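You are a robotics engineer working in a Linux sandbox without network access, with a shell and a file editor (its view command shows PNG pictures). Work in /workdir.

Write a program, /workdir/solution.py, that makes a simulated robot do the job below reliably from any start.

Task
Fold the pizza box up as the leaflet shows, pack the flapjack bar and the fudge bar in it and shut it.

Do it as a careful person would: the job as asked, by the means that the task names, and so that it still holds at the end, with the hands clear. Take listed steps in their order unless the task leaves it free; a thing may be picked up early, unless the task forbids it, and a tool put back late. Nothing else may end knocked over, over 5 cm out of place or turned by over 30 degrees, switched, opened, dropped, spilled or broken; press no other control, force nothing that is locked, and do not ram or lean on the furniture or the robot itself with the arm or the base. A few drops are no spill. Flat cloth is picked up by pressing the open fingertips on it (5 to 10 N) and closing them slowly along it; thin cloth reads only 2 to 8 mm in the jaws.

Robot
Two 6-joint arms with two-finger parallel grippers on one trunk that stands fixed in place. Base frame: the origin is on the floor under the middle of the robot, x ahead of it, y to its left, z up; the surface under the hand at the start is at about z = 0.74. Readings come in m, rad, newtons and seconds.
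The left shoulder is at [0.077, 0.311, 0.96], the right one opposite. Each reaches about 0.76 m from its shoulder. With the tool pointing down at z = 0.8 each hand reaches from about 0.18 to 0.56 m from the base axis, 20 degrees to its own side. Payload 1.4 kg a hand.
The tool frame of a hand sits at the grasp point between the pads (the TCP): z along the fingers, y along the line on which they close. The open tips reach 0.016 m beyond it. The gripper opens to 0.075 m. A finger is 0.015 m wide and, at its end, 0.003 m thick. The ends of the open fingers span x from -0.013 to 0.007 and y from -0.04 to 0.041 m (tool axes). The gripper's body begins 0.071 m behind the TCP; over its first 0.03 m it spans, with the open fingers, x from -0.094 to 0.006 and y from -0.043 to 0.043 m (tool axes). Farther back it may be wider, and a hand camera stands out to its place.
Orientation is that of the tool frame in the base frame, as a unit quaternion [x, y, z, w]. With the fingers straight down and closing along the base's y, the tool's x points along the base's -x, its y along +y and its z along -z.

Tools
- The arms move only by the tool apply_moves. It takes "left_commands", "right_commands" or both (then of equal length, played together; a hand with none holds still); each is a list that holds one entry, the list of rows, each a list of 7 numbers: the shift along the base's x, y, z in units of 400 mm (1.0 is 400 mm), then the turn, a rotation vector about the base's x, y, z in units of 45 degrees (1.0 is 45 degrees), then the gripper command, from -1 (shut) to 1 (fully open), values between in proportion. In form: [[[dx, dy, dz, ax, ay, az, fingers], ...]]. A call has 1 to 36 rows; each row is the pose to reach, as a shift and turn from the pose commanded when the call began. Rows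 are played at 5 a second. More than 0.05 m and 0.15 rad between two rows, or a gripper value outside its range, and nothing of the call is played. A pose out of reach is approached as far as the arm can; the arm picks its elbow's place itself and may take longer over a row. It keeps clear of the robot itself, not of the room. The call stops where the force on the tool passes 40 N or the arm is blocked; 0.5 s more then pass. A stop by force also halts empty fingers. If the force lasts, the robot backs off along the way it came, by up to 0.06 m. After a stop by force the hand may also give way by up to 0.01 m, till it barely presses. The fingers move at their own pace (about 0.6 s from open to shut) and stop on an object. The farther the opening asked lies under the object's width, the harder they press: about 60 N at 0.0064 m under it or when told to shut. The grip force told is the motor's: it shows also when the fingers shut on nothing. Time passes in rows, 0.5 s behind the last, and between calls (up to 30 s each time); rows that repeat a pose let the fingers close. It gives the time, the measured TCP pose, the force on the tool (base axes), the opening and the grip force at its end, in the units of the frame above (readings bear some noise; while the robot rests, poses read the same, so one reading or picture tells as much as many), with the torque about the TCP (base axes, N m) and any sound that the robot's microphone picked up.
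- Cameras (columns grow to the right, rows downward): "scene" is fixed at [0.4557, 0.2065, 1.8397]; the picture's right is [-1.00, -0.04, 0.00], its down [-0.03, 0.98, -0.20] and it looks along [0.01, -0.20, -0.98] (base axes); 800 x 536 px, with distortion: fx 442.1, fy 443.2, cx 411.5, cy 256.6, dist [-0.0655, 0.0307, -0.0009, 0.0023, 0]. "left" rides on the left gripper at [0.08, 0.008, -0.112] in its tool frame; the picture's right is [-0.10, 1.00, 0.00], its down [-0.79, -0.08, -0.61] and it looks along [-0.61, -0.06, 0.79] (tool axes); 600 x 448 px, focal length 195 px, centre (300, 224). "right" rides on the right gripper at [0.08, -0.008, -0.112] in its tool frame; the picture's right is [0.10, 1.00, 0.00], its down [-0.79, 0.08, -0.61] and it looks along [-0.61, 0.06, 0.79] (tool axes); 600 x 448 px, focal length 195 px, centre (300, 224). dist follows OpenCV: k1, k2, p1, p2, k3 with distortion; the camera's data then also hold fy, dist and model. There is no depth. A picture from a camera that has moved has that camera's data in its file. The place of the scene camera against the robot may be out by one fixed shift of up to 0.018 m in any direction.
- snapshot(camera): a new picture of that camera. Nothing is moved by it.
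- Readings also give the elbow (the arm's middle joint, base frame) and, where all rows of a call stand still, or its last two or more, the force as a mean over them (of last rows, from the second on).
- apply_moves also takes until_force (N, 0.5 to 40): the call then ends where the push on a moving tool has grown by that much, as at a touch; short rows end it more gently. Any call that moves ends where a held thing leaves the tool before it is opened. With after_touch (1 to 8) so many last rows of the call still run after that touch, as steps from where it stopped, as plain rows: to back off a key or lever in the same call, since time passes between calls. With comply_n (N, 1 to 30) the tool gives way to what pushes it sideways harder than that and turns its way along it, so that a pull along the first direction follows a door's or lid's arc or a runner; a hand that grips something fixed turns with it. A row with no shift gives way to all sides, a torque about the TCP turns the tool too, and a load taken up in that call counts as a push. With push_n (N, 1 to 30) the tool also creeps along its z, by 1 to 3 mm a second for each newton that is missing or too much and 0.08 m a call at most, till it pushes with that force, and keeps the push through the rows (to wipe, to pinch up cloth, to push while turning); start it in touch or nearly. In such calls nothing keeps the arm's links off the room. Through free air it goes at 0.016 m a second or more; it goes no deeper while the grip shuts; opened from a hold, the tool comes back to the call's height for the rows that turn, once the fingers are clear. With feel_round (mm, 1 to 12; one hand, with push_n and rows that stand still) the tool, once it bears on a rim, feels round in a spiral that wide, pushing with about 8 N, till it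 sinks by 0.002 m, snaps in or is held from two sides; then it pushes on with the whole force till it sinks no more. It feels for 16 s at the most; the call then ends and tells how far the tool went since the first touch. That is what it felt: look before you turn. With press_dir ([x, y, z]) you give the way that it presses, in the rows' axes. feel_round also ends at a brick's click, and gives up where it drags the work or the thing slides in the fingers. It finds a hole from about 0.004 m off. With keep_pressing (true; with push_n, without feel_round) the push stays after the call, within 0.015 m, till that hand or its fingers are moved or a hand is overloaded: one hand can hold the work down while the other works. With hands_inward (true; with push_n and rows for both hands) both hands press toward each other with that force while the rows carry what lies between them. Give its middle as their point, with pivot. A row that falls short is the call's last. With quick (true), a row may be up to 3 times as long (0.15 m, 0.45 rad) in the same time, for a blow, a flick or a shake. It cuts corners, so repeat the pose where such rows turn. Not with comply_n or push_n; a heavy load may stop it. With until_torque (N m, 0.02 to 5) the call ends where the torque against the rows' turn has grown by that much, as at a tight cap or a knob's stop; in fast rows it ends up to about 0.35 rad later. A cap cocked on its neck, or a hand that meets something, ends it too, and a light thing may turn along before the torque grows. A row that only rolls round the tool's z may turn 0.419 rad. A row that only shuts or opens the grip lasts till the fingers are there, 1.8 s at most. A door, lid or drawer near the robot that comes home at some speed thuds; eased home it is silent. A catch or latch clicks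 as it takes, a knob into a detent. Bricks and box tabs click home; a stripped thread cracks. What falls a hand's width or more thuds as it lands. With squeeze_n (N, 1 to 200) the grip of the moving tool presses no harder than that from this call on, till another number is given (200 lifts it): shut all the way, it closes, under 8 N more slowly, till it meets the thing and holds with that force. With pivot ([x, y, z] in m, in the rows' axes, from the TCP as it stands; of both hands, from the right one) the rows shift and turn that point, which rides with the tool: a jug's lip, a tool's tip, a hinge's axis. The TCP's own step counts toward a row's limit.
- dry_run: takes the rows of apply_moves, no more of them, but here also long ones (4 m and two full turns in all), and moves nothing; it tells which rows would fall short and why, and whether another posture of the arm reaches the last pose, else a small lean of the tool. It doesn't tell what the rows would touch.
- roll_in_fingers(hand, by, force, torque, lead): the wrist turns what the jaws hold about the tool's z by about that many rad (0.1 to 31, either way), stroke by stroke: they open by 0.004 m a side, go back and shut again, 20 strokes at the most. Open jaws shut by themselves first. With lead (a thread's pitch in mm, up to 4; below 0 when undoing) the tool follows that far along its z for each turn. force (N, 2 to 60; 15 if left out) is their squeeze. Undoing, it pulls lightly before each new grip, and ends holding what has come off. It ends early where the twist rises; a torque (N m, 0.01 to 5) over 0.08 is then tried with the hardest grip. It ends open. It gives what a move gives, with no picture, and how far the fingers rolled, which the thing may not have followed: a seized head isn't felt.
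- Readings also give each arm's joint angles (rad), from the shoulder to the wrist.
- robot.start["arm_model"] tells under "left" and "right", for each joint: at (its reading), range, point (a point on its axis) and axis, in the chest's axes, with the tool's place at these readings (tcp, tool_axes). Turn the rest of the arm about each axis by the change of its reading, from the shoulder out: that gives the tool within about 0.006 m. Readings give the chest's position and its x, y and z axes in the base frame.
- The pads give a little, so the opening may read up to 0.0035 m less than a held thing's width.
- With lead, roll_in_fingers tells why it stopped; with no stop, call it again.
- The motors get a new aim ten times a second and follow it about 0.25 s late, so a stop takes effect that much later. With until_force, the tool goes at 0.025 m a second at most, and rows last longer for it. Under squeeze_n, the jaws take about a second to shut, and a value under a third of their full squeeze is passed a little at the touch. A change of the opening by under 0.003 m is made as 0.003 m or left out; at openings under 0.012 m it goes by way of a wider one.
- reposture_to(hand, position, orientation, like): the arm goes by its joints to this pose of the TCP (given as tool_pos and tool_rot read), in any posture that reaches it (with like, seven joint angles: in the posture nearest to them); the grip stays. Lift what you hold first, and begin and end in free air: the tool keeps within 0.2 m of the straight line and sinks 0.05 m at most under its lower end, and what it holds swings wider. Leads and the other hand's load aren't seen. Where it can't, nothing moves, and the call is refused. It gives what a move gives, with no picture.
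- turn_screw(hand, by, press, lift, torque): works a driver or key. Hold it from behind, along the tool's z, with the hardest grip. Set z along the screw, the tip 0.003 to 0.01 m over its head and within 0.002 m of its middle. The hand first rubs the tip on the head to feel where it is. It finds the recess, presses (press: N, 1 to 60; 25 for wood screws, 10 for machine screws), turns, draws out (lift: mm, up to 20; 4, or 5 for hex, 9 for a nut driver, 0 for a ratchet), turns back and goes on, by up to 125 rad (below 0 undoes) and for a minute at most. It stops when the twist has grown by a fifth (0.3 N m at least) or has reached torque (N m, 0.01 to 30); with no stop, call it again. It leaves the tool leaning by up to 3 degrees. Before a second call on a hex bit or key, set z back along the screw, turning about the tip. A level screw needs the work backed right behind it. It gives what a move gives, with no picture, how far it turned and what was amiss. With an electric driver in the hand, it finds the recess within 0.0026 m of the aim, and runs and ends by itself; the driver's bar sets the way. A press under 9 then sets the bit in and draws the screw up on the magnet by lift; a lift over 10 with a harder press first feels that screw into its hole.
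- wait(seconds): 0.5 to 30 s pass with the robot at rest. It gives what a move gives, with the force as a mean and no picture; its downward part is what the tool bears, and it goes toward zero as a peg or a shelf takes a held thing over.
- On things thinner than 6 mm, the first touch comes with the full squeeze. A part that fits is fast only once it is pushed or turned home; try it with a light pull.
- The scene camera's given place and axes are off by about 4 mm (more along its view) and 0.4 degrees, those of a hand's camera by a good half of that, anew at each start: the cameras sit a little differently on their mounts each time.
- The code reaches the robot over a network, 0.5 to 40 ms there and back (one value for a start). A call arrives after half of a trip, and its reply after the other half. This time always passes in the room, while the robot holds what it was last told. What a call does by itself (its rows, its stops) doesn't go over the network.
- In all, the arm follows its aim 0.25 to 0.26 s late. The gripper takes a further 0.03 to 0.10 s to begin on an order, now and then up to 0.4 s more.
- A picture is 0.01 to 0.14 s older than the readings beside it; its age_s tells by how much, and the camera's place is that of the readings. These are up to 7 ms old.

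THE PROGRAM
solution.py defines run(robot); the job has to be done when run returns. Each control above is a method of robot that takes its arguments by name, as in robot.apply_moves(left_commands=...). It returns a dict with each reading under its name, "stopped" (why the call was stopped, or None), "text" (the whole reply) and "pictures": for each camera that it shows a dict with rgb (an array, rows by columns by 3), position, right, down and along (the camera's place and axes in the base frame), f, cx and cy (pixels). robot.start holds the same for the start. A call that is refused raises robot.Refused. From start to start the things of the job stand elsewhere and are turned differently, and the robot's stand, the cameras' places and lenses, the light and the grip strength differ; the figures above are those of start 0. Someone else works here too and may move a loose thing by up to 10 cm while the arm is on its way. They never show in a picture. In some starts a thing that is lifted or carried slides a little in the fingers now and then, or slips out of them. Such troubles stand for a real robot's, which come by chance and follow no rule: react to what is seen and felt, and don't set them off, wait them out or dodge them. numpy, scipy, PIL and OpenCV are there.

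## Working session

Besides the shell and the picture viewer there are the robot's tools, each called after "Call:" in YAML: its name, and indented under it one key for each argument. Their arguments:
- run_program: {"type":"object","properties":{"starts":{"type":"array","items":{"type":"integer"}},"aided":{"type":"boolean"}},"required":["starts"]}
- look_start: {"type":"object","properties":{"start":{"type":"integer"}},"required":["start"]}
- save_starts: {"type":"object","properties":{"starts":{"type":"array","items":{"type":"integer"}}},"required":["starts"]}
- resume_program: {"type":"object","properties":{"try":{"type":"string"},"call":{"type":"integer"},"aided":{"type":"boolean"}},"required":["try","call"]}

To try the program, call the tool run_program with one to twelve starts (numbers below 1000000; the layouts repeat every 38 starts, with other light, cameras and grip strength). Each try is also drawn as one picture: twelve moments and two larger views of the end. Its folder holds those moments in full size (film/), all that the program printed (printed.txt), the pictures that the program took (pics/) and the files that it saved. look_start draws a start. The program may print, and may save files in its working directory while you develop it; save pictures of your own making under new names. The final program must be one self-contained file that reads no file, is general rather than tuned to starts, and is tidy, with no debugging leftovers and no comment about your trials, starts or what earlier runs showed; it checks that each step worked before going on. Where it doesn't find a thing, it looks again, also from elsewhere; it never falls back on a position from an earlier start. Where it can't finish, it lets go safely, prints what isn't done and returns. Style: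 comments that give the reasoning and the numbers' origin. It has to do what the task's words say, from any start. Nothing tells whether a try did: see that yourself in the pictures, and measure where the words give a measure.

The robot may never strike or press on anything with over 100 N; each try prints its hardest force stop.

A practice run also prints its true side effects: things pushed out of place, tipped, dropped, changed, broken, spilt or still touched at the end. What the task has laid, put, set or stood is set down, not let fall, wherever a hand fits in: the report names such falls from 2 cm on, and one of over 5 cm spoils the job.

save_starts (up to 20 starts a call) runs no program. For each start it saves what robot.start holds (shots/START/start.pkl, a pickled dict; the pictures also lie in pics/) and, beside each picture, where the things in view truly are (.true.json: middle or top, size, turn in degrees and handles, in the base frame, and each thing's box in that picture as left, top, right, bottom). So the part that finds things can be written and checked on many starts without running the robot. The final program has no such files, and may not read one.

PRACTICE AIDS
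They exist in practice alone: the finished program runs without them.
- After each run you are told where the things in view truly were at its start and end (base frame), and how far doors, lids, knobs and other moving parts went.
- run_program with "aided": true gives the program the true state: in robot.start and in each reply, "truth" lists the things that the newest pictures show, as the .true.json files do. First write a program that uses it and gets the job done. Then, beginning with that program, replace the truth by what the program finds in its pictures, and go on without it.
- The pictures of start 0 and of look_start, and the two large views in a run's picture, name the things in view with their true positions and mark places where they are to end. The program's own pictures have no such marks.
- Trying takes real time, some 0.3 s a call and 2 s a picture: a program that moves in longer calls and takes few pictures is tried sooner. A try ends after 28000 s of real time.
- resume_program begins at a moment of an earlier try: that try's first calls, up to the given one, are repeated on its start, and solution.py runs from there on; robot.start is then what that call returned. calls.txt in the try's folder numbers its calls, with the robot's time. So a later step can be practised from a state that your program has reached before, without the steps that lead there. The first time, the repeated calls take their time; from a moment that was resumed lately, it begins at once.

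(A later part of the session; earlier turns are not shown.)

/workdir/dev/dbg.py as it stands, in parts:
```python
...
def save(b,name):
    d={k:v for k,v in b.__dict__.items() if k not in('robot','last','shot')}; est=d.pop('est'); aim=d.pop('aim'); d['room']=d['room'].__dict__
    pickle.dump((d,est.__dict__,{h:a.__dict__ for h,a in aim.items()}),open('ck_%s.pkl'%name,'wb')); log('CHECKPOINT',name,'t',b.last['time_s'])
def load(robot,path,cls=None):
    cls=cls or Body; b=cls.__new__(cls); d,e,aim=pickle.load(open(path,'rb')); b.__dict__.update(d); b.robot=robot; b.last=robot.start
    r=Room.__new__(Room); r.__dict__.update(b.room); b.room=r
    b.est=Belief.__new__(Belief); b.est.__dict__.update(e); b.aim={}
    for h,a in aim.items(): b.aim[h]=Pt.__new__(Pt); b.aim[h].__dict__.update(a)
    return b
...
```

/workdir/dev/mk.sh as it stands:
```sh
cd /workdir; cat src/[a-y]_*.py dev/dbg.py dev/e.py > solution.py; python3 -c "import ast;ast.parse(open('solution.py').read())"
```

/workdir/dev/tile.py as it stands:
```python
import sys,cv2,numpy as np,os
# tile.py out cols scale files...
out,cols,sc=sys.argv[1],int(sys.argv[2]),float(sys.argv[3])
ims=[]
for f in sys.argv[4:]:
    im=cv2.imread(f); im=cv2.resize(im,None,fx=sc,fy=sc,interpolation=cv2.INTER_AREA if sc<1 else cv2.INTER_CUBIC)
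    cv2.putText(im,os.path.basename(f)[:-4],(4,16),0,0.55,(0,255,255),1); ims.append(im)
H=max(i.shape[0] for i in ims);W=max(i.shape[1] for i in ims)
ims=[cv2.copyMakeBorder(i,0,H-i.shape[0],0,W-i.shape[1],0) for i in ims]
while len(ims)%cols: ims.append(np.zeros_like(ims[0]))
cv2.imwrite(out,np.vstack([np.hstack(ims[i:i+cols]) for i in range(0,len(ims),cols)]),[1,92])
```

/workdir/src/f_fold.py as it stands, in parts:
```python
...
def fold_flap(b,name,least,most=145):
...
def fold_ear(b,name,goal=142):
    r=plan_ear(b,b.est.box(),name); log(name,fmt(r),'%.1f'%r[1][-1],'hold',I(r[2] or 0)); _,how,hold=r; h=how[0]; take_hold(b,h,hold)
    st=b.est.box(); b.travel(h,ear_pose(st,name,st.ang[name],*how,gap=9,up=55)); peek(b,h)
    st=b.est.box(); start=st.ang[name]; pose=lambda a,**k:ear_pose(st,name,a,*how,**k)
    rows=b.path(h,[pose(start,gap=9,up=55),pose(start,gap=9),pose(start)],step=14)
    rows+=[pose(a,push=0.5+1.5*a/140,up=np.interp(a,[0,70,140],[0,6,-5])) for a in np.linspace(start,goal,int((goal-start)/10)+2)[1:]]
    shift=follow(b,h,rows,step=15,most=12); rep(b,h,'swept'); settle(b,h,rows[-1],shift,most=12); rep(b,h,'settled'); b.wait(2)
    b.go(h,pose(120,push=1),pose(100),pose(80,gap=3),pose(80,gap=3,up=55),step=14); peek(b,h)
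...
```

```bash
cd /workdir && cat src/d_est.py src/d_room.py src/e_move.py
```

```text
ARM={'left':NB,'right':NB+28}; SCENE=NB+56
HUE={}
def arm_pose(h,q,e):
    p0,R0,pts,ax=forward(h,q); qq=q+e[:6]; qq[1:5]+=e[18:22]*weight_torque(pts,ax,R0)
    p,R,_,_=forward(h,qq); Rb=turn(e[15:18])
    return Rb@(p-pts[0])+pts[0]+e[12:15]+e[22:25]-p0,turn(e[25:28])@Rb@R@R0.T
LOCAL=np.array([0.9]*3+[0.004]*3)
class Belief:
    def __init__(s,start):
        arm=np.r_[[0.004,0.008,0.008,0.05,0.04,0.04],[2]*3,[0.005]*3,[25,25,6],[0.008,0.012,0.003],[0.002,0.002,0.007,0.009],LOCAL]
        s.x=np.zeros(SCENE+6); s.x[2]=TABLE
        s.P=np.diag(np.r_[[30,30,0.2,0.001,0.001,0.1],[0.002]*len(HINGES),arm,arm,[10,10,10,0.007,0.007,0.007]]**2)
        s.hue={c:25. for c in('left','right','scene')}
        for h in HANDS:
            o=ARM[h]; s.x[o+18:o+22]=[0.002,0.001,0.013,0.02]; s.x[o+16]=-0.012; s.x[o+1]=-0.008
            q=np.delete(start[h+'_joint angles'],2)
            s.update(lambda x:arm_pose(h,q,x[o:o+28])[0],range(o,o+28),np.zeros(3),[4,4,4])
    def jac(s,f,cols):
        y=f(s.x); H=np.zeros((len(y),len(s.x)))
        for i in cols:
            x=s.x.copy(); x[i]+=1e-4; H[:,i]=(f(x)-y)/1e-4
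        return y,H
    def update(s,f,cols,value,sd):
        y,H=s.jac(f,cols); S=H@s.P@H.T+np.diag(np.square(sd)); K=s.P@H.T@np.linalg.inv(S)
        s.x=s.x+K@(value-y); s.P=s.P-K@S@K.T
    def box(s): return box_from(s.x)
    def loosen(s,place=0,yaw=0,tilt=0,**creases):
        for i,v in((0,place),(1,place),(5,np.radians(yaw)),(2,tilt*2),(3,np.radians(tilt)),(4,np.radians(tilt))): s.P[i,i]+=v*v
    def put(s,i,value,sd): s.x[i]=value; s.P[i,:]=0; s.P[:,i]=0; s.P[i,i]=sd*sd
    def expect(s,name,deg,sd): s.put(6+HINGES.index(name),np.radians(deg),np.radians(sd))
    def moved(s,h,amount):
        i=np.arange(ARM[h]+22,ARM[h]+28); k=np.exp(-amount)
        s.x[i]*=k; s.P[i,:]*=k; s.P[:,i]*=k; s.P[i,i]+=(1-k*k)*LOCAL**2
    def true(s,h,p,R,x=None):
        x=s.x if x is None else x
        dp,dR=arm_pose(h,inverse(h,p,R),x[ARM[h]:ARM[h]+28]); return p+dp,dR@R
    def joints(s,h,p,R):
        q=inverse(h,p,R)
        for _ in range(3):
            dp,dR=arm_pose(h,q,s.x[ARM[h]:ARM[h]+28]); q=inverse(h,p-dp,dR.T@R)
        return q
    def camera(s,name,pic,tool,x):
        p,R=cam_of(pic); p=p*1000
        if name=='scene': return p+x[SCENE:SCENE+3],turn(x[SCENE+3:])@R
        tp,tR=s.true(name,*tool,x); o=ARM[name]; M=tR@turn(x[o+9:o+12])@tool[1].T
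        return tp+tR@x[o+6:o+9]+M@(p-tool[0]),M@R
    def view(s,name,pic,tool):
        vw=View(pic,s.hue[name]); vw.name,vw.tool=name,tool; vw.p,vw.R=s.camera(name,pic,tool,s.x); return vw
    def see(s,vw,ranges=(20,14,9,6,4,3),least=0.45,tries=5):
        name=vw.name; p0,R0=s.camera(name,vw.pic,vw.tool,s.x); pivot=p0 if name=='scene' else s.true(name,*vw.tool)[0]
        def f(x):
            p,R=s.camera(name,vw.pic,vw.tool,x); D=R@R0.T
            return np.r_[x[:NB],p+D@(pivot-p0)-pivot,(D[2,1]-D[1,2])/2,(D[0,2]-D[2,0])/2,(D[1,0]-D[0,1])/2]
        y0,H=s.jac(f,range(SCENE,SCENE+6) if name=='scene' else range(ARM[name],ARM[name]+28)); H[:NB,:NB]=np.eye(NB)
        C=H@s.P@H.T+np.diag(np.r_[np.zeros(NB),[0.2]*3,[0.0007]*3]**2)+np.eye(NB+6)*1e-12
        y,Cp=fit(vw,y0,C,p0,R0,pivot,ranges)
        if vw.share<0.7:
            best=(vw.score,y); L=np.linalg.cholesky(C); dice=np.random.default_rng(0)
            for _ in range(tries):
                y,_=fit(vw,y0,C,p0,R0,pivot,ranges,y0+L@dice.normal(size=len(y0)))
                if vw.score>best[0]: best=(vw.score,y)
                if vw.share>0.7: break
            y,Cp=fit(vw,y0,C,p0,R0,pivot,ranges[-2:],best[1])
        if vw.count<20 or vw.share<least: return False
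        K=s.P@H.T@np.linalg.inv(C); s.x=s.x+K@(y-y0); P=s.P-K@(C-Cp)@K.T; s.P=(P+P.T)/2
        return True
    def touched(s,h,tool,point,z):
        def f(x):
            p,R=s.true(h,*tool,x); return (p+R@point)[2:]
        s.update(f,range(ARM[h],ARM[h]+28),np.array([z]),[0.7])
# ---------------------------------------------------------------- what the arms must keep clear of
def _hand_balls():
    balls=[]
    for z,x0,x1,r in((14,-4,3,2),(7,-7,2,2.7),(-1,-11,1,3.7),(-10,-18,0,5),(-20,-27,-1,6),(-31,-44,-2,7.5),(-43,-72,-4,9),(-57,-84,-6,12)):
        for x in np.linspace(x0,x1,int((x1-x0)/(1.5*r+3))+2): balls+=[(x,s*r,z,r,s) for s in(1,-1)]
    balls+=[(x,y,-74,15,0) for x in(-80,-57,-33,-10) for y in(-28,0,28)]
    balls+=[(-44,0,z,31,0) for z in(-100,-130)]+[(x,0,-124,8,0) for x in(0,18,36,54)]+[(80,0,-118,27,0)]
    return np.array(balls,float)
BALLS=_hand_balls()
LINK_R=np.r_[[45]*4,[42]*5,[42,40,40]]
RADII=np.r_[BALLS[:,3],LINK_R]
FINGER=np.r_[BALLS[:,4],LINK_R*0]
DEPTH=np.r_[16-BALLS[:,2],LINK_R*0+300]
BIG=(RADII>=8)|(DEPTH<3)
CHEST=np.array([162.,390.,800.,858.])
def arm_balls(h,q,w):
    p,R,pts,_=forward(h,q); c=BALLS[:,:3].copy(); c[:,1]+=BALLS[:,4]*w/2
    t=np.array([0.25,0.5,0.75,1])[:,None]; s=np.array([0.2,0.4,0.6,0.8,0.9])[:,None]; e=np.array([0,0.5,1])[:,None]
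    return np.vstack([p+c@R.T,pts[1]+(pts[2]-pts[1])*t,pts[2]+(pts[3]-pts[2])*s,pts[3]+(pts[4]-pts[3])*e])
def apart(a,b):
    return float((np.linalg.norm(a[BIG][:,None]-b[BIG][None],axis=2)-RADII[BIG][:,None]-RADII[BIG]).min())
def outside(*beyond):
    """Distance to a solid, from the distances beyond its faces; negative within."""
    e=np.array(beyond); return np.sqrt((np.maximum(e,0)**2).sum(0))+np.minimum(e.max(0),0)
def _edges():
    out=np.zeros((len(POLY),8,3)); out[:,:,2]=-1e3
    for i,P in enumerate(POLY):
        E=np.roll(P,-1,0)-P; n=np.c_[E[:,1],-E[:,0]]/np.linalg.norm(E,axis=1)[:,None]; out[i,:len(P)]=np.c_[n,-(n*P).sum(1)]
    return out
EDGES=_edges()
class Card:
    """The box in one state, ready for distance checks."""
    def __init__(s,state):
        F=state.frames(); s.R=np.array([F[n][0] for n in NAMES]); s.t=np.array([F[n][1] for n in NAMES])
    def gaps(s,P):
        L=(P[None]-s.t[:,None])@s.R
        out=np.maximum((L[...,:2]@EDGES[:,:,:2].transpose(0,2,1)+EDGES[:,None,:,2]).max(2),0)
        return np.hypot(out,L[...,2])-THICK/2
class Room:
    def __init__(s,edge,leaflet,bars):
        s.edge,s.leaflet,s.bars=edge,leaflet,bars
    def on_table(s,P): return P@heading(s.edge[0])-s.edge[1]
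    def off_leaflet(s,P):
        L=(P-[*s.leaflet[:2],TABLE])@rot(Z,s.leaflet[2]); n=unit([-SHEET[2],0,SHEET[1]])
        return outside(np.maximum(L@n,np.maximum(-L[...,0],L[...,0]-200)),abs(L[...,1])-SHEET[0]/2,L[...,2]-SHEET[2])
    def off_bars(s,P,but=None):
        gap=np.full(P.shape[:-1],1e3)
        for n,(x,y,yaw) in s.bars.items():
            if n!=but: L=(P-[x,y,TABLE])@rot(Z,yaw); gap=np.minimum(gap,outside(abs(L[...,0])-BAR[0]/2,abs(L[...,1])-BAR[1]/2,L[...,2]-BAR[2]-THICK))
        return gap
    @staticmethod
    def off_chest(P): return outside(P[...,0]-CHEST[0],abs(P[...,1])-CHEST[1],np.maximum(CHEST[2]-P[...,2],P[...,2]-CHEST[3]))
    def spare(s,P,card,touch=None,other=None,bar=None):
        """The least clearance (mm) beyond what errors of pose may use up. With `touch`, the fingers may meet the table and those panels."""
        body=FINGER==0; gaps=card.gaps(P)-RADII-np.where(DEPTH>200,18,np.where(body,8,3)); table=P[:,2]-TABLE-RADII-np.where(body,10,0)
        if touch is not None:
            gaps[np.ix_([NAMES.index(n) for n in touch],~body)]=1e3; table[DEPTH<25]=1e3
        s.why={'card':gaps.min(),'table':table.min(),'chest':(s.off_chest(P)-RADII).min()-14,'leaflet':(s.off_leaflet(P)-RADII).min()-20,
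               'bar':(s.off_bars(P,bar)-RADII).min()-6,'arm':1e3 if other is None else apart(P,other)-18}
        return float(min(s.why.values()))
FRICTION=np.radians([0.27,0.8,0.5,0.4,0.47,0.45])
STIFF=np.array([80,80,80,40,10,10.])
OTHER={'left':'right','right':'left'}
class Stuck(Exception): pass
class Pt:
    """A way point: tool point `at` is at p; R tool axes; w opening; f force the tool is to put on things; grip: opening asked for"""
    def __init__(s,p,R,w,at=TIP,f=(0,0,0),grip=None):
        s.R=R; s.w=w; s.at=np.array(at,float); s.f=np.array(f,float); s.tcp=np.array(p,float)-R@s.at; s.grip=w if grip is None else grip
    def point(s,at=None): return s.tcp+s.R@(s.at if at is None else at)
    def but(s,shift=(0,0,0),w=None,f=None,grip=None):
        return Pt(s.point()+shift,s.R,s.w if w is None else w,s.at,s.f if f is None else f,grip if grip is not None or w is not None else s.grip)
def finger(sign,w): return TIP+[0,sign*w/2,0]
def between(a,b,step,spin=6.):
    pa,pb=a.point(b.at),b.point(); d=rotvec(b.R@a.R.T)
    n=max(1,int(np.ceil(max(np.linalg.norm(pb-pa)/step,np.linalg.norm(b.tcp-a.tcp)/36,np.degrees(np.linalg.norm(d))/spin,np.linalg.norm(b.f-a.f)/6,abs(b.w-a.w)/max(step*1.5,6))-1e-6)))
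    return [Pt(pa+(pb-pa)*t,turn(d*t)@a.R,a.w+(b.w-a.w)*t,b.at,a.f+(b.f-a.f)*t,a.grip+(b.grip-a.grip)*t) for t in np.arange(1,n+1)/n]
def pose_of(h,q,w): return Pt(*forward(h,q)[:2],w,np.zeros(3))
def rest_pose(h): return Pt(shoulder(h)+heading(20*SIDE[h])*215+Z*15,pointing(20*SIDE[h]),OPEN)
def ease(q):
    """Room left in the joints, in mm of the same worth as clearance: the wrist sags by some degrees, and a straight elbow is weak."""
    return 150*float(min((np.minimum(q-Q_LOW,Q_HIGH-q)-[0.05,0.05,0.3,0.1,0.15,0.1]).min(),1))
class Body:
    def __init__(s,robot):
        s.robot=robot; s.last=robot.start; s.est=Belief(robot.start); s.room=None
        s.cmd={h:s.read(h) for h in HANDS}; s.aim={h:s.here(h) for h in HANDS}
        s.lead={h:np.zeros(6) for h in HANDS}; s.bias={h:np.zeros(6) for h in HANDS}; s.fric={h:FRICTION.copy() for h in HANDS}
        s.q={h:inverse(h,*s.read(h)) for h in HANDS}; s.lost=set(); s.holding={}
    def read(s,h): return np.array(s.last[h+'_tool_pos'])*1000,Rotation.from_quat(s.last[h+'_tool_rot']).as_matrix()
    def width(s,h): return s.last[h+'_width']*1000
    def here(s,h):
        p,R=s.est.true(h,*s.read(h)); return Pt(p,R,min(s.width(h),OPEN),np.zeros(3))
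    def balls(s,h,pt=None):
        pt=pt or s.aim[h]; return arm_balls(h,inverse(h,pt.tcp,pt.R),pt.w)
    def spare(s,h,pt,card,touch=None,other=None,bar=None):
        q=inverse(h,pt.tcp,pt.R); room=ease(q)
        if room<-15: return room-max(0,np.linalg.norm(forward(h,q)[0]-pt.tcp))
        return min(room,s.room.spare(arm_balls(h,q,pt.w),card,touch,other,bar))
    def path(s,h,pts,step=30.,spin=6.):
        out=[s.aim[h]]
        for p in pts: out+=between(out[-1],p,step,spin)
        return out[1:]
    def row(s,h,pt):
        q=s.est.joints(h,pt.tcp,pt.R); s.lead[h]=np.clip(s.lead[h]+(q-s.q[h])/0.003,-1,1); s.q[h]=q
        p,R,pts,ax=forward(h,q); tau=np.cross(ax,p+R@pt.at-pts)@pt.f/1000
        p,R,_,_=forward(h,np.clip(q+s.fric[h]*s.lead[h]+s.bias[h]+tau/STIFF,Q_LOW+0.02,Q_HIGH-0.02))
        return p,R,pt
    def play(s,paths,free=False,again=0,carry_on=False,**kw):
        rows={h:[s.row(h,p) for p in v] for h,v in paths.items()}; n=max(len(v) for v in rows.values())
        rows={h:v+v[-1:]*(n-len(v)) for h,v in rows.items()}
        i=0
        while i<n:
            out=[]; index=[]; prev={h:s.cmd[h] for h in rows}
            while i<n:
                d={h:(rows[h][i][0]-prev[h][0],rotvec(rows[h][i][1]@prev[h][1].T)) for h in rows}
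                k=int(max(max(np.linalg.norm(a)/48,np.linalg.norm(b)/0.144) for a,b in d.values()))+1
                if out and (len(out)+k>36 or any(np.trace(rows[h][i][1]@s.cmd[h][1].T)<-0.7 for h in rows)): break
                for t in np.arange(1,k+1)/k: out.append({h:(prev[h][0]+d[h][0]*t,turn(d[h][1]*t)@prev[h][1],rows[h][i][2]) for h in rows})
                prev={h:rows[h][i][:2] for h in rows}; index+=[i]*k; i+=1
            args={h+'_commands':[[[*((r[h][0]-s.cmd[h][0])/400).tolist(),*(rotvec(r[h][1]@s.cmd[h][1].T)/(np.pi/4)).tolist(),float(np.clip(2*r[h][2].grip/OPEN-1,-1,1))] for r in out]] for h in rows}
            was={h:s.read(h) for h in rows}
            s.last=s.robot.apply_moves(**args,**kw); s.note()
            for h in rows:
                s.cmd[h]=out[-1][h][:2]; s.aim[h]=out[-1][h][2]; p,R=s.read(h)
                s.est.moved(h,np.linalg.norm(p-was[h][0])/120+np.linalg.norm(rotvec(R@was[h][1].T))/0.7+0.03)
            for h in rows:
                short=re.search(h+r' hand out of reach[^:]*:([^(]*)',s.last['text'])
                if short and str(len(out)) in re.findall(r'\d+',short.group(1)): s.lost.add(h); s.cmd[h]=(s.read(h)[0]+4*Z,s.read(h)[1])
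            if s.last['stopped']:
                for h in rows:
                    s.cmd[h]=s.read(h); grip=s.aim[h].grip; s.aim[h]=s.here(h); s.aim[h].grip=grip; s.q[h]=inverse(h,*s.read(h)); s.lead[h]*=0
                at=re.search(r'row (\d+)',s.last['stopped'])
                if not(again and at and ('limit' in s.last['stopped'] or carry_on and 'left the tool' in s.last['stopped'])): return False
                again-=1; i=index[min(int(at.group(1)),len(index))-1]
        if free:
            for h in rows:
                if h in s.lost or np.linalg.norm(s.read(h)[0]-forward(h,s.q[h])[0])>25: s.resync(h); continue
                e=np.clip(s.q[h]-inverse(h,*s.read(h)),-0.02,0.02); e[1:4]*=ramp(s.q[h][2],0.6,1.0)
                s.bias[h]+=0.25*e; s.fric[h]=np.clip(s.fric[h]+0.2*e*s.lead[h],0.4*FRICTION,2*FRICTION)
        return True
    def note(s): pass
    def wait(s,seconds): s.last=s.robot.wait(seconds=seconds); s.note()
    def go(s,h,*pts,step=30.,spin=6.,**kw): return s.play({h:s.path(h,pts,step,spin)},**kw)
    def resync(s,h):
        """After a stop the robot's commanded pose is unknown; a move by the joints sets it anew."""
        p,R,_=s.row(h,s.aim[h])
        try: s.last=s.robot.reposture_to(hand=h,position=(p/1000).tolist(),orientation=Rotation.from_matrix(R).as_quat().tolist(),like=list(s.last[h+'_joint angles']))
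        except s.robot.Refused: return
        s.cmd[h]=(p,R); s.lost.discard(h); s.note()
    def route(s,h,goal,start=None,other=None):
        """Poses that lead by the joints from the present pose to the goal, directly or over higher ones, and their clearance."""
        start=start or s.aim[h]; card=Card(s.est.box()); other=s.balls(OTHER[h],other); ik=lambda p:inverse(h,p.tcp,p.R)
        a,z=ik(start),ik(goal); home=ik(rest_pose(h))
        def raised(q,by): return q+np.array([0,-0.3,0.05,0.05,0,0])*by
        def tucked(q): return np.r_[q[0],home[1:5],q[5]]
        vias=[[],[raised((a+z)/2,0.5)]]+[[raised(a,k),raised(z,k)] for k in(0.35,0.8,1.4)]+[[raised(a,k),tucked(a),tucked(z),raised(z,k)] for k in(0,0.4,0.9)]+[[raised(a,k),home,raised(z,k)] for k in(0,0.4,0.9)]
        best=(-np.inf,None); ends=[s.spare(h,p,card,None,other) for p in(start,goal)]
        for via in vias:
            qs=[a]
            for q in via+[z]:
                n=int(max(abs(q-qs[-1])/[0.07,0.07,0.09,0.12,0.12,0.135]))+1; qs+=list(np.linspace(qs[-1],q,n+1)[1:])
            k=np.arange(len(qs)); ws=start.w+(goal.w-start.w)*np.minimum(k/min(k[-1],5),1)
            need=np.minimum(14,np.minimum(ends[0]-2+3*k,ends[1]-2+3*k[::-1]))
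            lack=min(min(s.room.spare(arm_balls(h,q,w),card,None,other)-m,300*joint_margin(q)) for q,w,m in zip(qs,ws,need))
            if lack>best[0]: best=(lack,[pose_of(h,q,w) for q,w in zip(qs[1:-1],ws[1:-1])]+[goal])
            if lack>=0: break
        return best
    def at_rest(s,h): return np.linalg.norm(s.aim[h].tcp-rest_pose(h).tcp)<5
    def travel(s,h,goal):
        lack,pts=s.route(h,goal)
        if lack<-14 and not s.at_rest(OTHER[h]) and not s.aim[OTHER[h]].f.any():
            s.play({OTHER[h]:s.route(OTHER[h],rest_pose(OTHER[h]))[1]}); lack,pts=s.route(h,goal)
        if lack<-14: raise Stuck('no clear way for the %s arm'%h)
        return s.play({h:pts},free=True,squeeze_n=200)
    def look(s,name):
        r=s.robot.snapshot(camera=name); s.shot=r
        return s.est.view(name,r['pictures'][name],None if name=='scene' else s.read(name))
def search(score,*ranges,draws=150,seed=0):
    """The best arguments for score(): random draws from the ranges (lists are choices), then smaller and smaller steps from the best."""
    dice=np.random.default_rng(seed)
    def draw(near=None,size=1):
        return [(r[dice.integers(len(r))] if near is None else near[i]) if isinstance(r,list) else dice.uniform(*r) if near is None
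                else float(np.clip(near[i]+dice.normal()*size*(r[1]-r[0]),*r)) for i,r in enumerate(ranges)]
    found=sorted(((score(*x),x) for x in(draw() for _ in range(draws))),key=lambda f:-f[0])[:3]
    for k in range(draws):
        i=k%3 if k<draws//2 else int(np.argmax([f[0] for f in found])); x=draw(found[i][1],0.15*(1-k/draws)+0.015); v=score(*x)
        if v>found[i][0]: found[i]=(v,x)
    return max(found,key=lambda f:f[0])
```

```bash
cd /workdir && cat src/f_fold.py src/g_place.py
```

```text
KEEP,GIVE=0.65,12.
# flap: the crease it turns about, its length, where along the crease the fingers may go
FLAPS={'side+':('side+',53.,(-70,70)),'side-':('side-',53.,(-70,70)),'wing+':('wing+',45.3,(-285,-208)),'wing-':('wing-',45.3,(-285,-208)),
       'flap':('flap',44.9,(-52,52)),'inner':('top',59.2,(-24,24)),'front':('front',59.,(-60,60))}
def crease_frame(st,name,along=0):
    """A point of the crease, and the direction across it, away from the parent panel."""
    parent,p,d,_=PANELS[name]; R,t=st.frames()[parent]; d=np.array([*d,0.]); p=np.array([*p,0.])+abs(d[[1,0,2]])*along
    return t+R@p,R@d
def with_angles(st,angles):
    st=st.copy(); st.ang.update(angles); return st
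def bent(name,angle): return {'top':angle/2,'inner':angle/2} if name=='inner' else {name:angle}
def bend(st,name): return st.ang['top']+st.ang['inner'] if name=='inner' else st.ang[name]
def arc(r,degrees): return r*heading(degrees)[:2]
class Jaws:
    """A hand whose jaws close across a level crease. Places are (out from the crease, up from the card's middle); lean > 0 tips the hand the way the flap folds."""
    def __init__(s,st,crease,h,sign,along,pitch):
        s.h,s.sign=h,sign; s.p,out=crease_frame(st,crease,along); s.out=unit(out*[1,1,0]); s.axis=cross(s.out,Z); s.p[2]=TABLE+THICK/2
        y=s.out*sign; s.R=rot(y,pitch)@np.array([cross(y,-Z),y,-Z]).T; s.tip=TIP-X*10*ramp(s.R[2,0],-0.1,0.1)
    def pose(s,which,place,lean,w,f=(0,0),grip=None):
        """which: -1 puts the inner fingertip at the place, 1 the outer one, 0 the point between them."""
        return Pt(s.p+s.out*place[0]+Z*place[1],rot(s.axis,lean)@s.R,w,s.tip+Y*which*s.sign*w/2,s.out*f[0]+Z*f[1],grip)
    def pin(s,d,lean,w,press=0,grip=None,up=0): return s.pose(-1,(-d,THICK/2+up),lean,w,(0,-press),grip)
    def place(s,p): return np.array([(p-s.p)@s.out,p[2]-s.p[2]])
def rate(b,h,keys,others=(None,)):
    m=np.inf
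    for pt,card,touch in keys:
        for other in others:
            m=min(m,b.spare(h,pt,card,touch,other))
            if m<-15: return m
    return min(m,12)+0.1*min(m,40)
# ---------------------------------------------------------------- folding a flap with one hand
MOST_LEAN=46.
def pinch_steps(L,d,start,goal,lean0=0.):
    """(flap angle, lean of the hand, opening) while one fingertip pins the card d inside the crease and the other carries the flap's edge round."""
    out=[]; A=np.array([-d,THICK/2]); lean=lean0
    for th in np.r_[np.arange(start,goal,1.),goal]:
        E=arc(L,th)-A; psi,far=azimuth(E),np.linalg.norm(E)
        if not out: overlap=far*np.sin(np.radians(psi-lean0))
        stuck=psi-np.degrees(np.arcsin(min(overlap/far,1)))
        lean=max(lean,min(max(min(stuck,lean+1) if th-lean<58 else lean0,th-78 if th>78 else lean0),MOST_LEAN))
        if lean>=MOST_LEAN and th-lean<40: out.append((th,lean,out[-1][2])); break
        w=max(far*np.cos(np.radians(psi-lean))+THICK/2*abs(np.sin(np.radians(th-lean))),0)
        if th>90+lean: w=(d*np.sin(np.radians(th))+THICK)/np.sin(np.radians(th-lean))
        out.append((th,lean,w))
    return np.array(out)
def farthest(name): return {'inner':28,'side+':36,'side-':36}.get(name,40)
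def plan_pinch(b,st,name,draws=100):
    crease,L,span=FLAPS[name]; now=bend(st,name); touch=(name,crease,PANELS[crease][0])
    cards=[Card(with_angles(st,bent(name,a))) for a in(now,max(now,45),135)]
    def score(h,sign,along,pitch):
        J=Jaws(st,crease,h,sign,along,pitch); d=OPEN-7-L
        keys=[(J.pin(d,MOST_LEAN,62),cards[1],touch),(J.pin(d,-2,OPEN),cards[0],touch),(J.pin(20,0,OPEN,up=70),cards[0],touch),(J.pin(farthest(name),MOST_LEAN,20),cards[2],touch)]
        return rate(b,h,keys)-0.12*abs(pitch)-abs(along-np.mean(span))*0.02+min(b.room.on_table(J.p-J.out*15)-10,0)
    return search(score,list(HANDS),[1,-1],span,(-40,40),draws=draws)
# (lean, spare opening) for the catch of a flat flap's edge: with -2 degrees one tip is on the card and the other on the table
CATCHES=((-3.8,7),(-2.5,7),(-5.,7),(-1.2,7),(-3.2,9),(-6.,7))
def pinch_pass(b,name,how,goal,press,squeeze,hold=0,catch=CATCHES[0]):
    crease,L,_=FLAPS[name]; st=b.est.box(); J=Jaws(st,crease,*how); h=J.h; now=bend(st,name)
    lean0=catch[0]+2*ramp(now,2,8); d=min(OPEN-catch[1]-L*np.cos(np.radians(now)),farthest(name)); S=pinch_steps(L,d,now,goal,lean0); w0=min(S[0,2]+14,OPEN)
    high=L*np.sin(np.radians(now))+12; above=J.pin(d,lean0,w0,up=high)
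    if np.linalg.norm(b.aim[h].point(above.at)-above.point())>60: b.travel(h,J.pin(d,lean0,w0,up=high+20))
    b.go(h,above,step=15,free=True,squeeze_n=200)
    off=(above.point()-b.here(h).point(above.at))*[1,1,0]
    rows=b.path(h,[J.pin(d,lean0,w0,up=-3).but(off*0.7)],step=12); rows+=rows[-1:]+between(rows[-1],J.pin(d,lean0,w0,press,up=-3),12); rows+=rows[-1:]
    rows+=between(rows[-1],J.pin(d,lean0,S[0,2],press,S[0,2]-20,up=-3),2.7); rows+=rows[-1:]*3
    caught=True; lean=lean0
    if now<8:
        b.play({h:rows},again=2,squeeze_n=squeeze); rows=[]; rep(b,h,'catch'); caught=b.width(h)>S[0,2]-11 and b.last[h+'_finger_force']>5
        if caught: d=b.width(h)+1-L; S=pinch_steps(L,d,now,goal,lean0)
    if caught:
        t=np.r_[0,np.cumsum(np.maximum(abs(np.diff(S[:,1]))/np.where(S[1:,1]<8,3.5,6),abs(np.diff(S[:,2]))/4))+1e-6]
        for k in np.linspace(0,t[-1],int(t[-1])+2)[1:]:
            th,lean,w=(np.interp(k,t,S[:,i]) for i in range(3)); rows.append(J.pin(d,lean,w,press,max(w-20+12*ramp(th,100,135),0),up=-3-lean/12))
        b.play({h:rows},again=2,carry_on=S[-1,0]>100,squeeze_n=squeeze); rep(b,h,'d%.0f %s'%(d,I(S[-1])))
        if hold and (b.last[h+'_finger_force']>3 or S[-1,0]>100): b.wait(hold)
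    b.go(h,J.pin(d,lean,OPEN,press*0.5),J.pin(d,lean*0.6,OPEN,3),J.pin(d,0,OPEN,up=max(high,L*np.sin(np.radians(min(KEEP*(S[-1,0]-GIVE),90)))+14)),step=15,spin=8,squeeze_n=200)
def fold_flap(b,name,least,most=145):
    r=plan_pinch(b,b.est.box(),name); log(name,fmt(r)); how=r[1]; h=how[0]; misses=0
    for g in HANDS: let_go(b,g)
    make_way(b,OTHER[h]); b.travel(h,Jaws(b.est.box(),FLAPS[name][0],*how).pin(15,0,OPEN,up=30+40*(name=='inner'))); peek(b,h)
    for k in range(8):
        now=bend(b.est.box(),name)
        if now>least: return
        if now<3: pinch_pass(b,name,how,min(50,most),21,11,1,CATCHES[misses%6]); misses+=1
        elif now<20: pinch_pass(b,name,how,min(70,most),21,10,hold=2)
        else: pinch_pass(b,name,how,most,21,11,hold=6)
        peek(b,h)
# ---------------------------------------------------------------- holding the card down
HOLD=18.
def leaning(h,p,tilt,side,roll):
    az=azimuth(p-shoulder(h)); return rot(heading(az),side)@pointing(az,tilt,roll)
def hold_pose(st,h,u,v,tilt,side,roll,up=0,press=0):
    p=st.c+st.R@[u,v,THICK]; R=leaning(h,p,tilt,side,roll)
    return Pt(p+Z*up,R,0,TIP-X*10*ramp(R[2,0],-0.1,0.1),-Z*press)
def plan_hold(b,st,h,span,cards,others,draws=120,first=None):
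    def score(u,v,*lean):
        pt=hold_pose(st,h,u,v,*lean); keys=[(pt,c,('base','back','lid','front')) for c in cards]
        m=rate(b,h,keys[:1],others)
        if m>-15: m=min(m,rate(b,h,keys[1:]+[(pt.but(Z*65),cards[0],())]))
        return m-0.05*np.hypot(*lean[:2])-0.25*max(np.hypot(*lean[:2])-22,0)-0.01*abs(lean[2])+min(b.room.on_table(pt.point())-20,0)
    if first is not None and score(*first)>4: return score(*first),first
    return search(score,span,(-65,65),(-15,38),(-30,30),(-100,100),draws=2*draws)
def hold_down(b,h,how):
    if b.holding.get(h)==how: return
    let_go(b,h); st=b.est.box(); b.travel(h,hold_pose(st,h,*how,up=65))
    down=hold_pose(st,h,*how,press=HOLD); b.go(h,hold_pose(st,h,*how,up=6),down,down,step=14,again=1); b.holding[h]=how; rep(b,h,'hold')
def let_go(b,h):
    if b.holding.pop(h,None) is not None: pt=b.aim[h].but(f=(0,0,0)); b.go(h,pt,pt.but(Z*65),step=20)
def make_way(b,h):
    let_go(b,h)
    if not b.at_rest(h): b.travel(h,rest_pose(h))
def with_holder(b,st,plan,span,usual,draws=120):
    """The better of the two ways to share the work between the hands: (score, working hand's arguments, holding hand's). The first key is where the work begins."""
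    best=(-np.inf,None,None)
    for h in (usual,OTHER[usual]):
        if best[0]>9: break
        score,how,keys=plan(h); score-=3*(h!=usual)
        if score>max(best[0],-15):
            q0,q1=(inverse(h,p.tcp,p.R) for p in(rest_pose(h),keys[0][0]))
            others=[b.balls(h,k[0]) for k in keys]+[arm_balls(h,q0+(q1-q0)*t,OPEN) for t in(0.4,0.7)]
            held=plan_hold(b,st,OTHER[h],span,[k[1] for k in keys[1::2]],others,draws,b.holding.get(OTHER[h]))
            best=max(best,(min(score,held[0]+3),how,held[1]),key=lambda f:f[0])
        elif score>best[0]: best=(score,how,None)
    return best
def take_hold(b,h,hold):
    let_go(b,h)
    if b.holding.get(OTHER[h])!=hold: let_go(b,OTHER[h]); make_way(b,h)
    hold_down(b,OTHER[h],hold)
def follow(b,h,pts,shift=None,step=9,most=25,**kw):
    """Go through the poses, aiming off by `shift`; return the shift that also makes up for the error now left."""
    shift=np.zeros(3) if shift is None else shift
    b.go(h,*(p.but(shift,grip=p.grip) for p in pts),step=step,again=1,carry_on=True,**kw); err=pts[-1].point()-b.here(h).point(pts[-1].at); b.err=err; b.err_t=b.last['time_s']
    shift=shift+0.9*err; return shift*min(1,most/np.linalg.norm(shift))
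def settle(b,h,pt,shift,times=2,**kw):
    for _ in range(times):
        if np.linalg.norm(b.err)>2.5: shift=follow(b,h,[pt,pt],shift,**kw)
    return shift
# ---------------------------------------------------------------- pushing a raised flap right over
def push_pose(J,L,angle,lean,gap=0,push=0):
    """Shut fingers against a flap's outer face: its edge bears on the finger's tapered back until the flap is the steeper of the two, then the tip bears on the flap."""
    face=max(angle,104+lean); tip=arc(L,angle)-arc(15,face)+arc(1.3+3*np.cos(np.radians(face-90-lean)),face-90)
    return J.pose(0,tip+[gap,0],lean,0,arc(push,angle+90))
def plan_push(b,st,name,goal,draws=100):
    crease,L,span=FLAPS[name]; now=st.ang[name]; cards=[Card(with_angles(st,{name:a})) for a in(now,100,goal)]
    def keys(h,sign,along,pitch,lean):
        J=Jaws(st,crease,h,sign,along,pitch); first=push_pose(J,L,now,lean,gap=10)
        return [(first.but(Z*45),cards[0],()),(first,cards[0],(name,)),(push_pose(J,L,100,lean),cards[1],(name,)),(push_pose(J,L,goal,lean),cards[2],(name,))]
    def plan(h):
        score,how=search(lambda *x:rate(b,h,keys(h,*x))-0.05*abs(x[2])-0.03*abs(x[1]-np.mean(span))-0.25*max(x[3]+50-now,0),[1,-1],span,(-40,40),(-30,30),draws=draws)
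        return score,[h]+how,keys(h,*how)
    return with_holder(b,st,plan,(-140,130),'right',draws)
def push_over(b,name,goal):
    r=plan_push(b,b.est.box(),name,goal); log('push',name,fmt(r),'hold',I(r[2] or 0)); _,(*how,lean),hold=r; h=how[0]; crease,L,_=FLAPS[name]; take_hold(b,h,hold)
    st=b.est.box(); b.travel(h,push_pose(Jaws(st,crease,*how),L,st.ang[name],lean,gap=10).but(Z*45)); peek(b,h)
    st=b.est.box(); J=Jaws(st,crease,*how); now=st.ang[name]; pose=lambda a,**k:push_pose(J,L,a,lean,**k); most=5.*L/53
    shift=follow(b,h,[pose(now,gap=10)],step=14)
    rows=[pose(a,push=most*min(0.3+(a-now)/70,1)) for a in np.linspace(now,goal,int((goal-now)/10)+2)]
    shift=follow(b,h,rows,shift*0.7,most=12); rep(b,h,'pushed'); settle(b,h,rows[-1],shift,most=14); rep(b,h,'settled'); b.wait(5)
    b.go(h,pose(130,push=most/2),pose(100),pose(85,gap=3),pose(85,gap=3).but(Z*50),step=14); peek(b,h)
# ---------------------------------------------------------------- the ears
SHUT=BALLS[BALLS[:,4]!=0]
EAR_ARM=43.
def ear_touch(st,name,angle,h,tilt,side,roll,low,twist):
    """Shut fingers against the outer face of an ear: the fingertip's place, the tool's axes, the way to push, and where on the ear they bear (from its crease, above the side's)."""
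    su,sv=(1 if name[0]=='f' else -1),(1 if name[-1]=='+' else -1)
    R=rot(Z,-su*sv*twist*(angle-70))@leaning(h,st.c+st.R@[88.2*su,86.6*sv,0],tilt,side,roll)
    F,t=with_angles(st,{name:angle}).frames()[name]; L=(SHUT[:,:3]-TIP+4*X)@R.T@F; r=SHUT[:,3]
    along,up=EAR_ARM+su*L[:,0],low+sv*L[:,1]
    deep=np.where((along<60+0.7*r)&(up<51+0.7*r),L[:,2]+r,-99); i=deep.argmax(); soft=np.exp((deep-deep[i])/2)
    return t+F@[(88.2+EAR_ARM)*su,(86.6+low)*sv,-deep[i]-THICK/2],R,unit(F[:,2]*[1,1,0]),soft@along/soft.sum(),soft@up/soft.sum(),deep[i]
def ear_pose(st,name,angle,*how,gap=0,up=0,push=0):
    p,R,n=ear_touch(st,name,angle,*how)[:3]
    return Pt(p-n*gap+Z*up,R,0,TIP-4*X,n*push)
def plan_ear(b,st,name,draws=100):
    touch=(name,); start=st.ang[name]; cards=[Card(with_angles(st,{name:a})) for a in(start,70,140)]
    def keys(*how): return [(ear_pose(st,name,start,*how,gap=9,up=55),cards[0],()),(ear_pose(st,name,start+8,*how),cards[0],touch),(ear_pose(st,name,70,*how),cards[1],touch),(ear_pose(st,name,140,*how),cards[2],touch)]
    def tipping(*how):
        """A push high on the ear and near its crease tips the side wall instead of folding the ear."""
        bear=np.array([ear_touch(st,name,a,*how)[3:] for a in(20,130)])
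        return [9,4]@np.maximum(bear[:,1]/np.maximum(bear[:,0],10)-0.8,0)+0.25*np.maximum(bear[:,2]-12,0).sum()
    def plan(h):
        score,how=search(lambda *x:rate(b,h,keys(h,*x))-tipping(h,*x)-0.04*np.hypot(*x[:2]),(-20,45),(-35,35),(-100,100),(18,30),(0,0.9),draws=draws)
        return score,[h]+how,keys(h,*how)
    return with_holder(b,st,plan,(-140,70) if name[0]=='f' else (-70,125),'left' if name[0]=='f' else 'right',draws)
def fold_ear(b,name,goal=142):
    r=plan_ear(b,b.est.box(),name); log(name,fmt(r),'%.1f'%r[1][-1],'hold',I(r[2] or 0)); _,how,hold=r; h=how[0]; take_hold(b,h,hold)
    st=b.est.box(); b.travel(h,ear_pose(st,name,st.ang[name],*how,gap=9,up=55)); peek(b,h)
    st=b.est.box(); start=st.ang[name]; pose=lambda a,**k:ear_pose(st,name,a,*how,**k)
    rows=b.path(h,[pose(start,gap=9,up=55),pose(start,gap=9),pose(start)],step=14)
    rows+=[pose(a,push=0.5+1.5*a/140,up=np.interp(a,[0,70,140],[0,6,-5])) for a in np.linspace(start,goal,int((goal-start)/10)+2)[1:]]
    shift=follow(b,h,rows,step=15,most=12); rep(b,h,'swept'); settle(b,h,rows[-1],shift,most=12); rep(b,h,'settled'); b.wait(2)
    b.go(h,pose(120,push=1),pose(100),pose(80,gap=3),pose(80,gap=3,up=55),step=14); peek(b,h)
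# ---------------------------------------------------------------- the front wall
def curled(total):
    """The three creases of the front as the inner wall goes round."""
    front=np.interp(total,[35,70,110,150,180,210,270],[0,10,42,72,82,87,90]); top=min(0.52*(total-front),90)
    return {'front':front,'top':top,'inner':total-front-top}
def curl_pose(J,total,scoop,gap=0,squeeze=0):
    a=curled(total); under=max(total,104+scoop); over=np.interp(total,[170,270],[16,24])
    tip=arc(53,a['front'])+arc(6.9,a['front']+a['top'])+arc(52.3,total)-arc(over,under)+arc(np.interp(total,[100,170],[3.5,1.3]),under-90)
    if tip[1]<0.5: tip+=arc((0.5-tip[1])/np.sin(np.radians(under)),under)
    force=[np.interp(total,[30,70,110,148,180,210,240,270],v) for v in([0,-2.3,-2.4,-1.3,0,-0.5,-2.5,-2.5],[0,0.8,-0.8,-2.2,-4.5,-6,-5,-3])]
    lean=np.interp(total,[85,140,215,270],[scoop,-15,-15,0])
    wall=(1.3-tip@arc(1,a['front']-90))/np.cos(np.radians(lean+90-a['front']))
    w=np.interp(total,[100,150],[0,62]) if total<165 else min(wall+np.interp(total,[165,205],[24,0]),62)
    return J.pose(-1,tip+[gap,0],lean,w,force,w-squeeze)
def plan_roll(b,st,draws=100):
    touch=('front','top','inner','fear+','fear-'); now=bend(st,'inner'); stages=(now,110,165,215,270); cards=[Card(with_angles(st,curled(a))) for a in stages]
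    def keys(h,sign,along,pitch,scoop):
        J=Jaws(st,'front',h,sign,along,pitch); first=curl_pose(J,now,scoop,gap=18)
        return [(first.but(Z*50),cards[0],()),(first,cards[0],touch)]+[(curl_pose(J,a,scoop),c,touch) for a,c in zip(stages[1:],cards[1:])]
    def plan(h):
        score,how=search(lambda *x:rate(b,h,keys(h,*x))-0.1*abs(x[2])-0.04*abs(x[1])-0.1*(x[3]+40),[1,-1],(-30,30),(-40,40),(-40,-22),draws=draws)
        return score,[h]+how,keys(h,*how)
    return with_holder(b,st,plan,(-35,10),'left',draws)
def roll_over(b):
    r=plan_roll(b,b.est.box()); log('roll',fmt(r),I(r[2] or 0)); _,(*how,scoop),hold=r; h=how[0]; take_hold(b,h,hold)
    st=b.est.box(); b.travel(h,curl_pose(Jaws(st,'front',*how),bend(st,'inner'),scoop,gap=18).but(Z*50,f=(0,0,0))); peek(b,h)
    st=b.est.box(); J=Jaws(st,'front',*how); last=bend(st,'inner')
    shift=follow(b,h,[curl_pose(J,last,scoop,gap=18).but(f=(0,0,0))],step=14)
    for a in(80,115,148,180,205,235,270):
        shift=follow(b,h,[curl_pose(J,t,scoop,squeeze=4*ramp(t,205,230)) for t in np.linspace(last,a,6)[1:]],shift*0.7,step=8 if a<100 else 3,most=12,squeeze_n=20); rep(b,h,str(a)); last=a
        if a>140: peek(b,h)
    b.go(h,curl_pose(J,270,scoop).but(shift*0.5,grip=0),squeeze_n=45); b.wait(1.5); rep(b,h,'hard'); peek(b,h)
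    b.go(h,J.pose(0,(-3,26),0,30),J.pose(0,(-3,80),0,30),step=14,squeeze_n=200); peek(b,h)
# ---------------------------------------------------------------- moving the box about
def placed(st,x,y,yaw): return State([x,y,TABLE],rot(Z,yaw),st.ang)
def place_of(st): return np.array([*st.c[:2],azimuth(st.R[:,0])])
def wall_pose(st,name,h,sign,along,pitch,slant,w=30,up=0):
    """The jaws astride a standing wall, 17 mm down from its top."""
    a=st.ang[name]; return Jaws(st,name,h,sign,along,pitch).pose(0,arc(36,a)+[0,up],a-90+slant,w)
def plan_shift(b,st,goal,draws=100):
    walls=[n for n in('side+','side-') if st.ang[n]>55]; here=place_of(st); best=(-np.inf,)
    for part in(1,0.7,0.45,0.25):
        states=[st,placed(st,*(here+(goal-here)*part))]; cards=[Card(s) for s in states]
        def score(name,*how):
            keys=[(wall_pose(s,name,*how,up=up),c,(name,)) for up in(0,45) for s,c in zip(states,cards)]
            return rate(b,how[0],keys)-0.05*abs(how[3])-0.25*abs(how[4])-0.03*abs(how[2])
        value,how=search(score,walls,list(HANDS),[1,-1],(-55,55),(-45,45),(-15,20),draws=draws)
        best=max(best,(min(value,3)+part,how,part),key=lambda f:f[0])
        if value>3: break
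    return best
def shift_box(b,goal):
    goal=np.array(goal,float)
    for _ in range(4):
        st=b.est.box(); here=place_of(st)
        if np.linalg.norm((goal-here)*[1,1,3])<18: return
        r=plan_shift(b,st,goal); log('shift',I(here),'->',I(goal),fmt(r),r[1][0],r[2]); _,how,part=r; h=how[1]
        for g in HANDS: let_go(b,g)
        make_way(b,OTHER[h]); b.travel(h,wall_pose(st,*how,w=45,up=45)); peek(b,h)
        st=b.est.box(); here=place_of(st); grasp=wall_pose(st,*how)
        b.go(h,wall_pose(st,*how,w=45,up=45),grasp,step=14,free=True); shut=grasp.but(w=0)
        b.play({h:between(grasp,shut,4)+[shut]*3},squeeze_n=12); rep(b,h,'grasp')
        n=int(np.linalg.norm((goal-here)*[1,1,4])*part/14)+2; states=[placed(st,*(here+(goal-here)*part*t)) for t in np.linspace(0,1,n)]
        rows=[wall_pose(s,*how,w=0,up=4) for s in states]; b.play({h:rows+[wall_pose(states[-1],*how,w=0)]*2}); rep(b,h,'there')
        b.go(h,wall_pose(states[-1],*how,w=30),wall_pose(states[-1],*how,w=45,up=45),step=12,squeeze_n=200)
        x,y,yaw=place_of(states[-1])
        for i,v,sd in((0,x,8),(1,y,8),(5,np.radians(yaw),0.06)): b.est.put(i,v,sd)
        peek(b,h)
```

```bash
cd /workdir && ls view | head -50; ls runs | tail -5; ls runs/038*; cat dev/brief.sh dev/show.sh dev/ck.py; cat runs/038*/out.txt | tail -40
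```

```text
a.jpg
a.png
m0.jpg
m1.jpg
m2.jpg
m3.jpg
tmpl.png
034_start26
035_start26
036_start26
037_start26
038_start26
calls.txt
ck_sides.pkl
film
film.png
out.txt
pics
printed.txt
solution.py
v01_right.jpg
v02_right.jpg
v03_right.jpg
v04_right.jpg
v05_right.jpg
v06_right.jpg
cd /workdir; for d in runs/$1_*; do echo "== ${d##*start}"; grep -v '^  v[0-9]* *$' $d/out.txt; grep -A3 Error $d/printed.txt | tail -2; done
# show.sh [cols scale pattern]: log and pictures of the newest run
cd /workdir; d=$(ls -dt runs/* | head -1); cat $d/out.txt; tail -5 $d/printed.txt | cut -c1-300; f=$(ls $d/v*.jpg 2>/dev/null | tail -n ${3:-6}); [ -n "$f" ] && python3 dev/tile.py view/a.jpg ${1:-3} ${2:-0.8} $f
import sys,re,glob
d=sorted(glob.glob('/workdir/runs/%s_*'%sys.argv[1]))
for r in d:
    calls=[l.split() for l in open(r+'/calls.txt')]; out=[]
    for n,t in re.findall(r'CHECKPOINT (\S+) t ([\d.]+)',open(r+'/out.txt').read()):
        out.append('%s=%s'%(n,[c[0] for c in calls if c[0].isdigit() and abs(float(c[1])-float(t))<0.06][-1]))
    print(r.split('/')[-1],*out)
push side+ 14:r,1,0,0,-11 hold 115,-46,12,-8,-37
hold l 115,-43,-1 err 0,3,-3 F 4,3,19 w0/41 | side+=76 side-=78 B395,-141,90
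  v1 FAIL 
pushed r 1,64,36 err 1,2,2 F -1,5,2 w0/36 | side+=124
9 r 1,59,27 err 1,4,-1 F 1,1,6 w0/37 | side+=137 fear+=-3 bear+=-3
9 r 1,59,27 err 1,4,-1 F 0,2,7 w0/36 | 
15 r 1,57,24 err 1,5,-1 F -2,6,15 w0/36 | side+=141 fear+=-9 bear+=-9
15 r 1,56,23 err 1,4,-2 F -1,5,13 w0/37 | side+=144 fear+=-16 bear+=-16
21 r 1,55,21 err 1,5,-1 F 1,5,18 w0/37 | side+=146 fear+=-21 bear+=-21
21 r 1,54,19 err 1,4,-3 F 1,5,17 w0/36 | side+=149 fear+=-28 bear+=-28
27 r 1,53,18 err 0,5,-2 F 0,7,24 w0/37 | side+=150 fear+=-33 bear+=-33
27 r 1,52,16 err 0,4,-4 F 0,6,21 w0/36 | side+=154 fear+=-48 bear+=-48
  v2  side+=161 fear+=-74 bear+=-74
  v3  side+=94 fear+=-37 bear+=-38
push side- 13:r,-1,0,1,15 hold 118,0,24,-11,85
hold l 124,3,0 err 6,3,-3 F 4,4,24 w0/41 | 
  v4  
pushed r 1,-65,30 err 1,-2,-5 F 2,-6,0 w0/41 | side-=125
9 r 2,-61,23 err 2,-5,-7 F 1,-6,5 w0/41 | side-=136 fear-=-2 bear-=-2
9 r 2,-60,23 err 2,-5,-7 F 0,-6,4 w0/40 | 
15 r 3,-60,18 err 3,-8,-8 F -1,-6,9 w0/41 | side-=138 fear-=-5 bear-=-5
15 r 3,-60,18 err 3,-8,-8 F -1,-6,9 w0/41 | fear-=-7 bear-=-7
21 r 3,-59,12 err 4,-8,-11 F -2,-4,16 w0/40 | side-=141 fear-=-10 bear-=-10
21 r 3,-58,12 err 4,-8,-12 F -2,-5,17 w0/40 | side-=143 fear-=-14 bear-=-14
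27 r 6,-62,6 err 7,-13,-15 F -3,-7,23 w0/41 | fear-=-17 bear-=-17
27 r 6,-62,6 err 7,-13,-15 F -2,-7,22 w0/40 | side-=145 fear-=-19 bear-=-19
  v5  fear-=-22 bear-=-23
  v6  side-=87 fear-=-9 bear-=-9
CHECKPOINT sides t 242.1
```

View /workdir/start0/pics/000_scene.png

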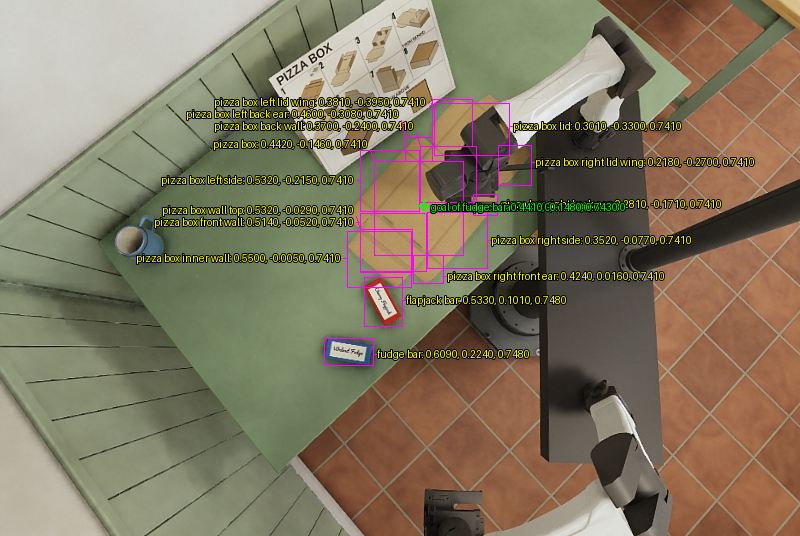

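```bash
cd /workdir && python3 dev/ck.py 038 && cat > dev/e.py <<'E'
def run(robot):
    b=load(robot,'/workdir/runs/038_start26/ck_sides.pkl')
    for n in('bear+','bear-','fear+','fear-'): fold_ear(b,n)
    save(b,'ears')
    fold_flap(b,'inner',25,78)
    save(b,'inner')
E
sh dev/mk.sh; tail -3 runs/038*/calls.txt
```

```text
038_start26 sides=111
110 238.8 s snapshot
111 242.1 s apply_moves
112 242.2 s snapshot
```

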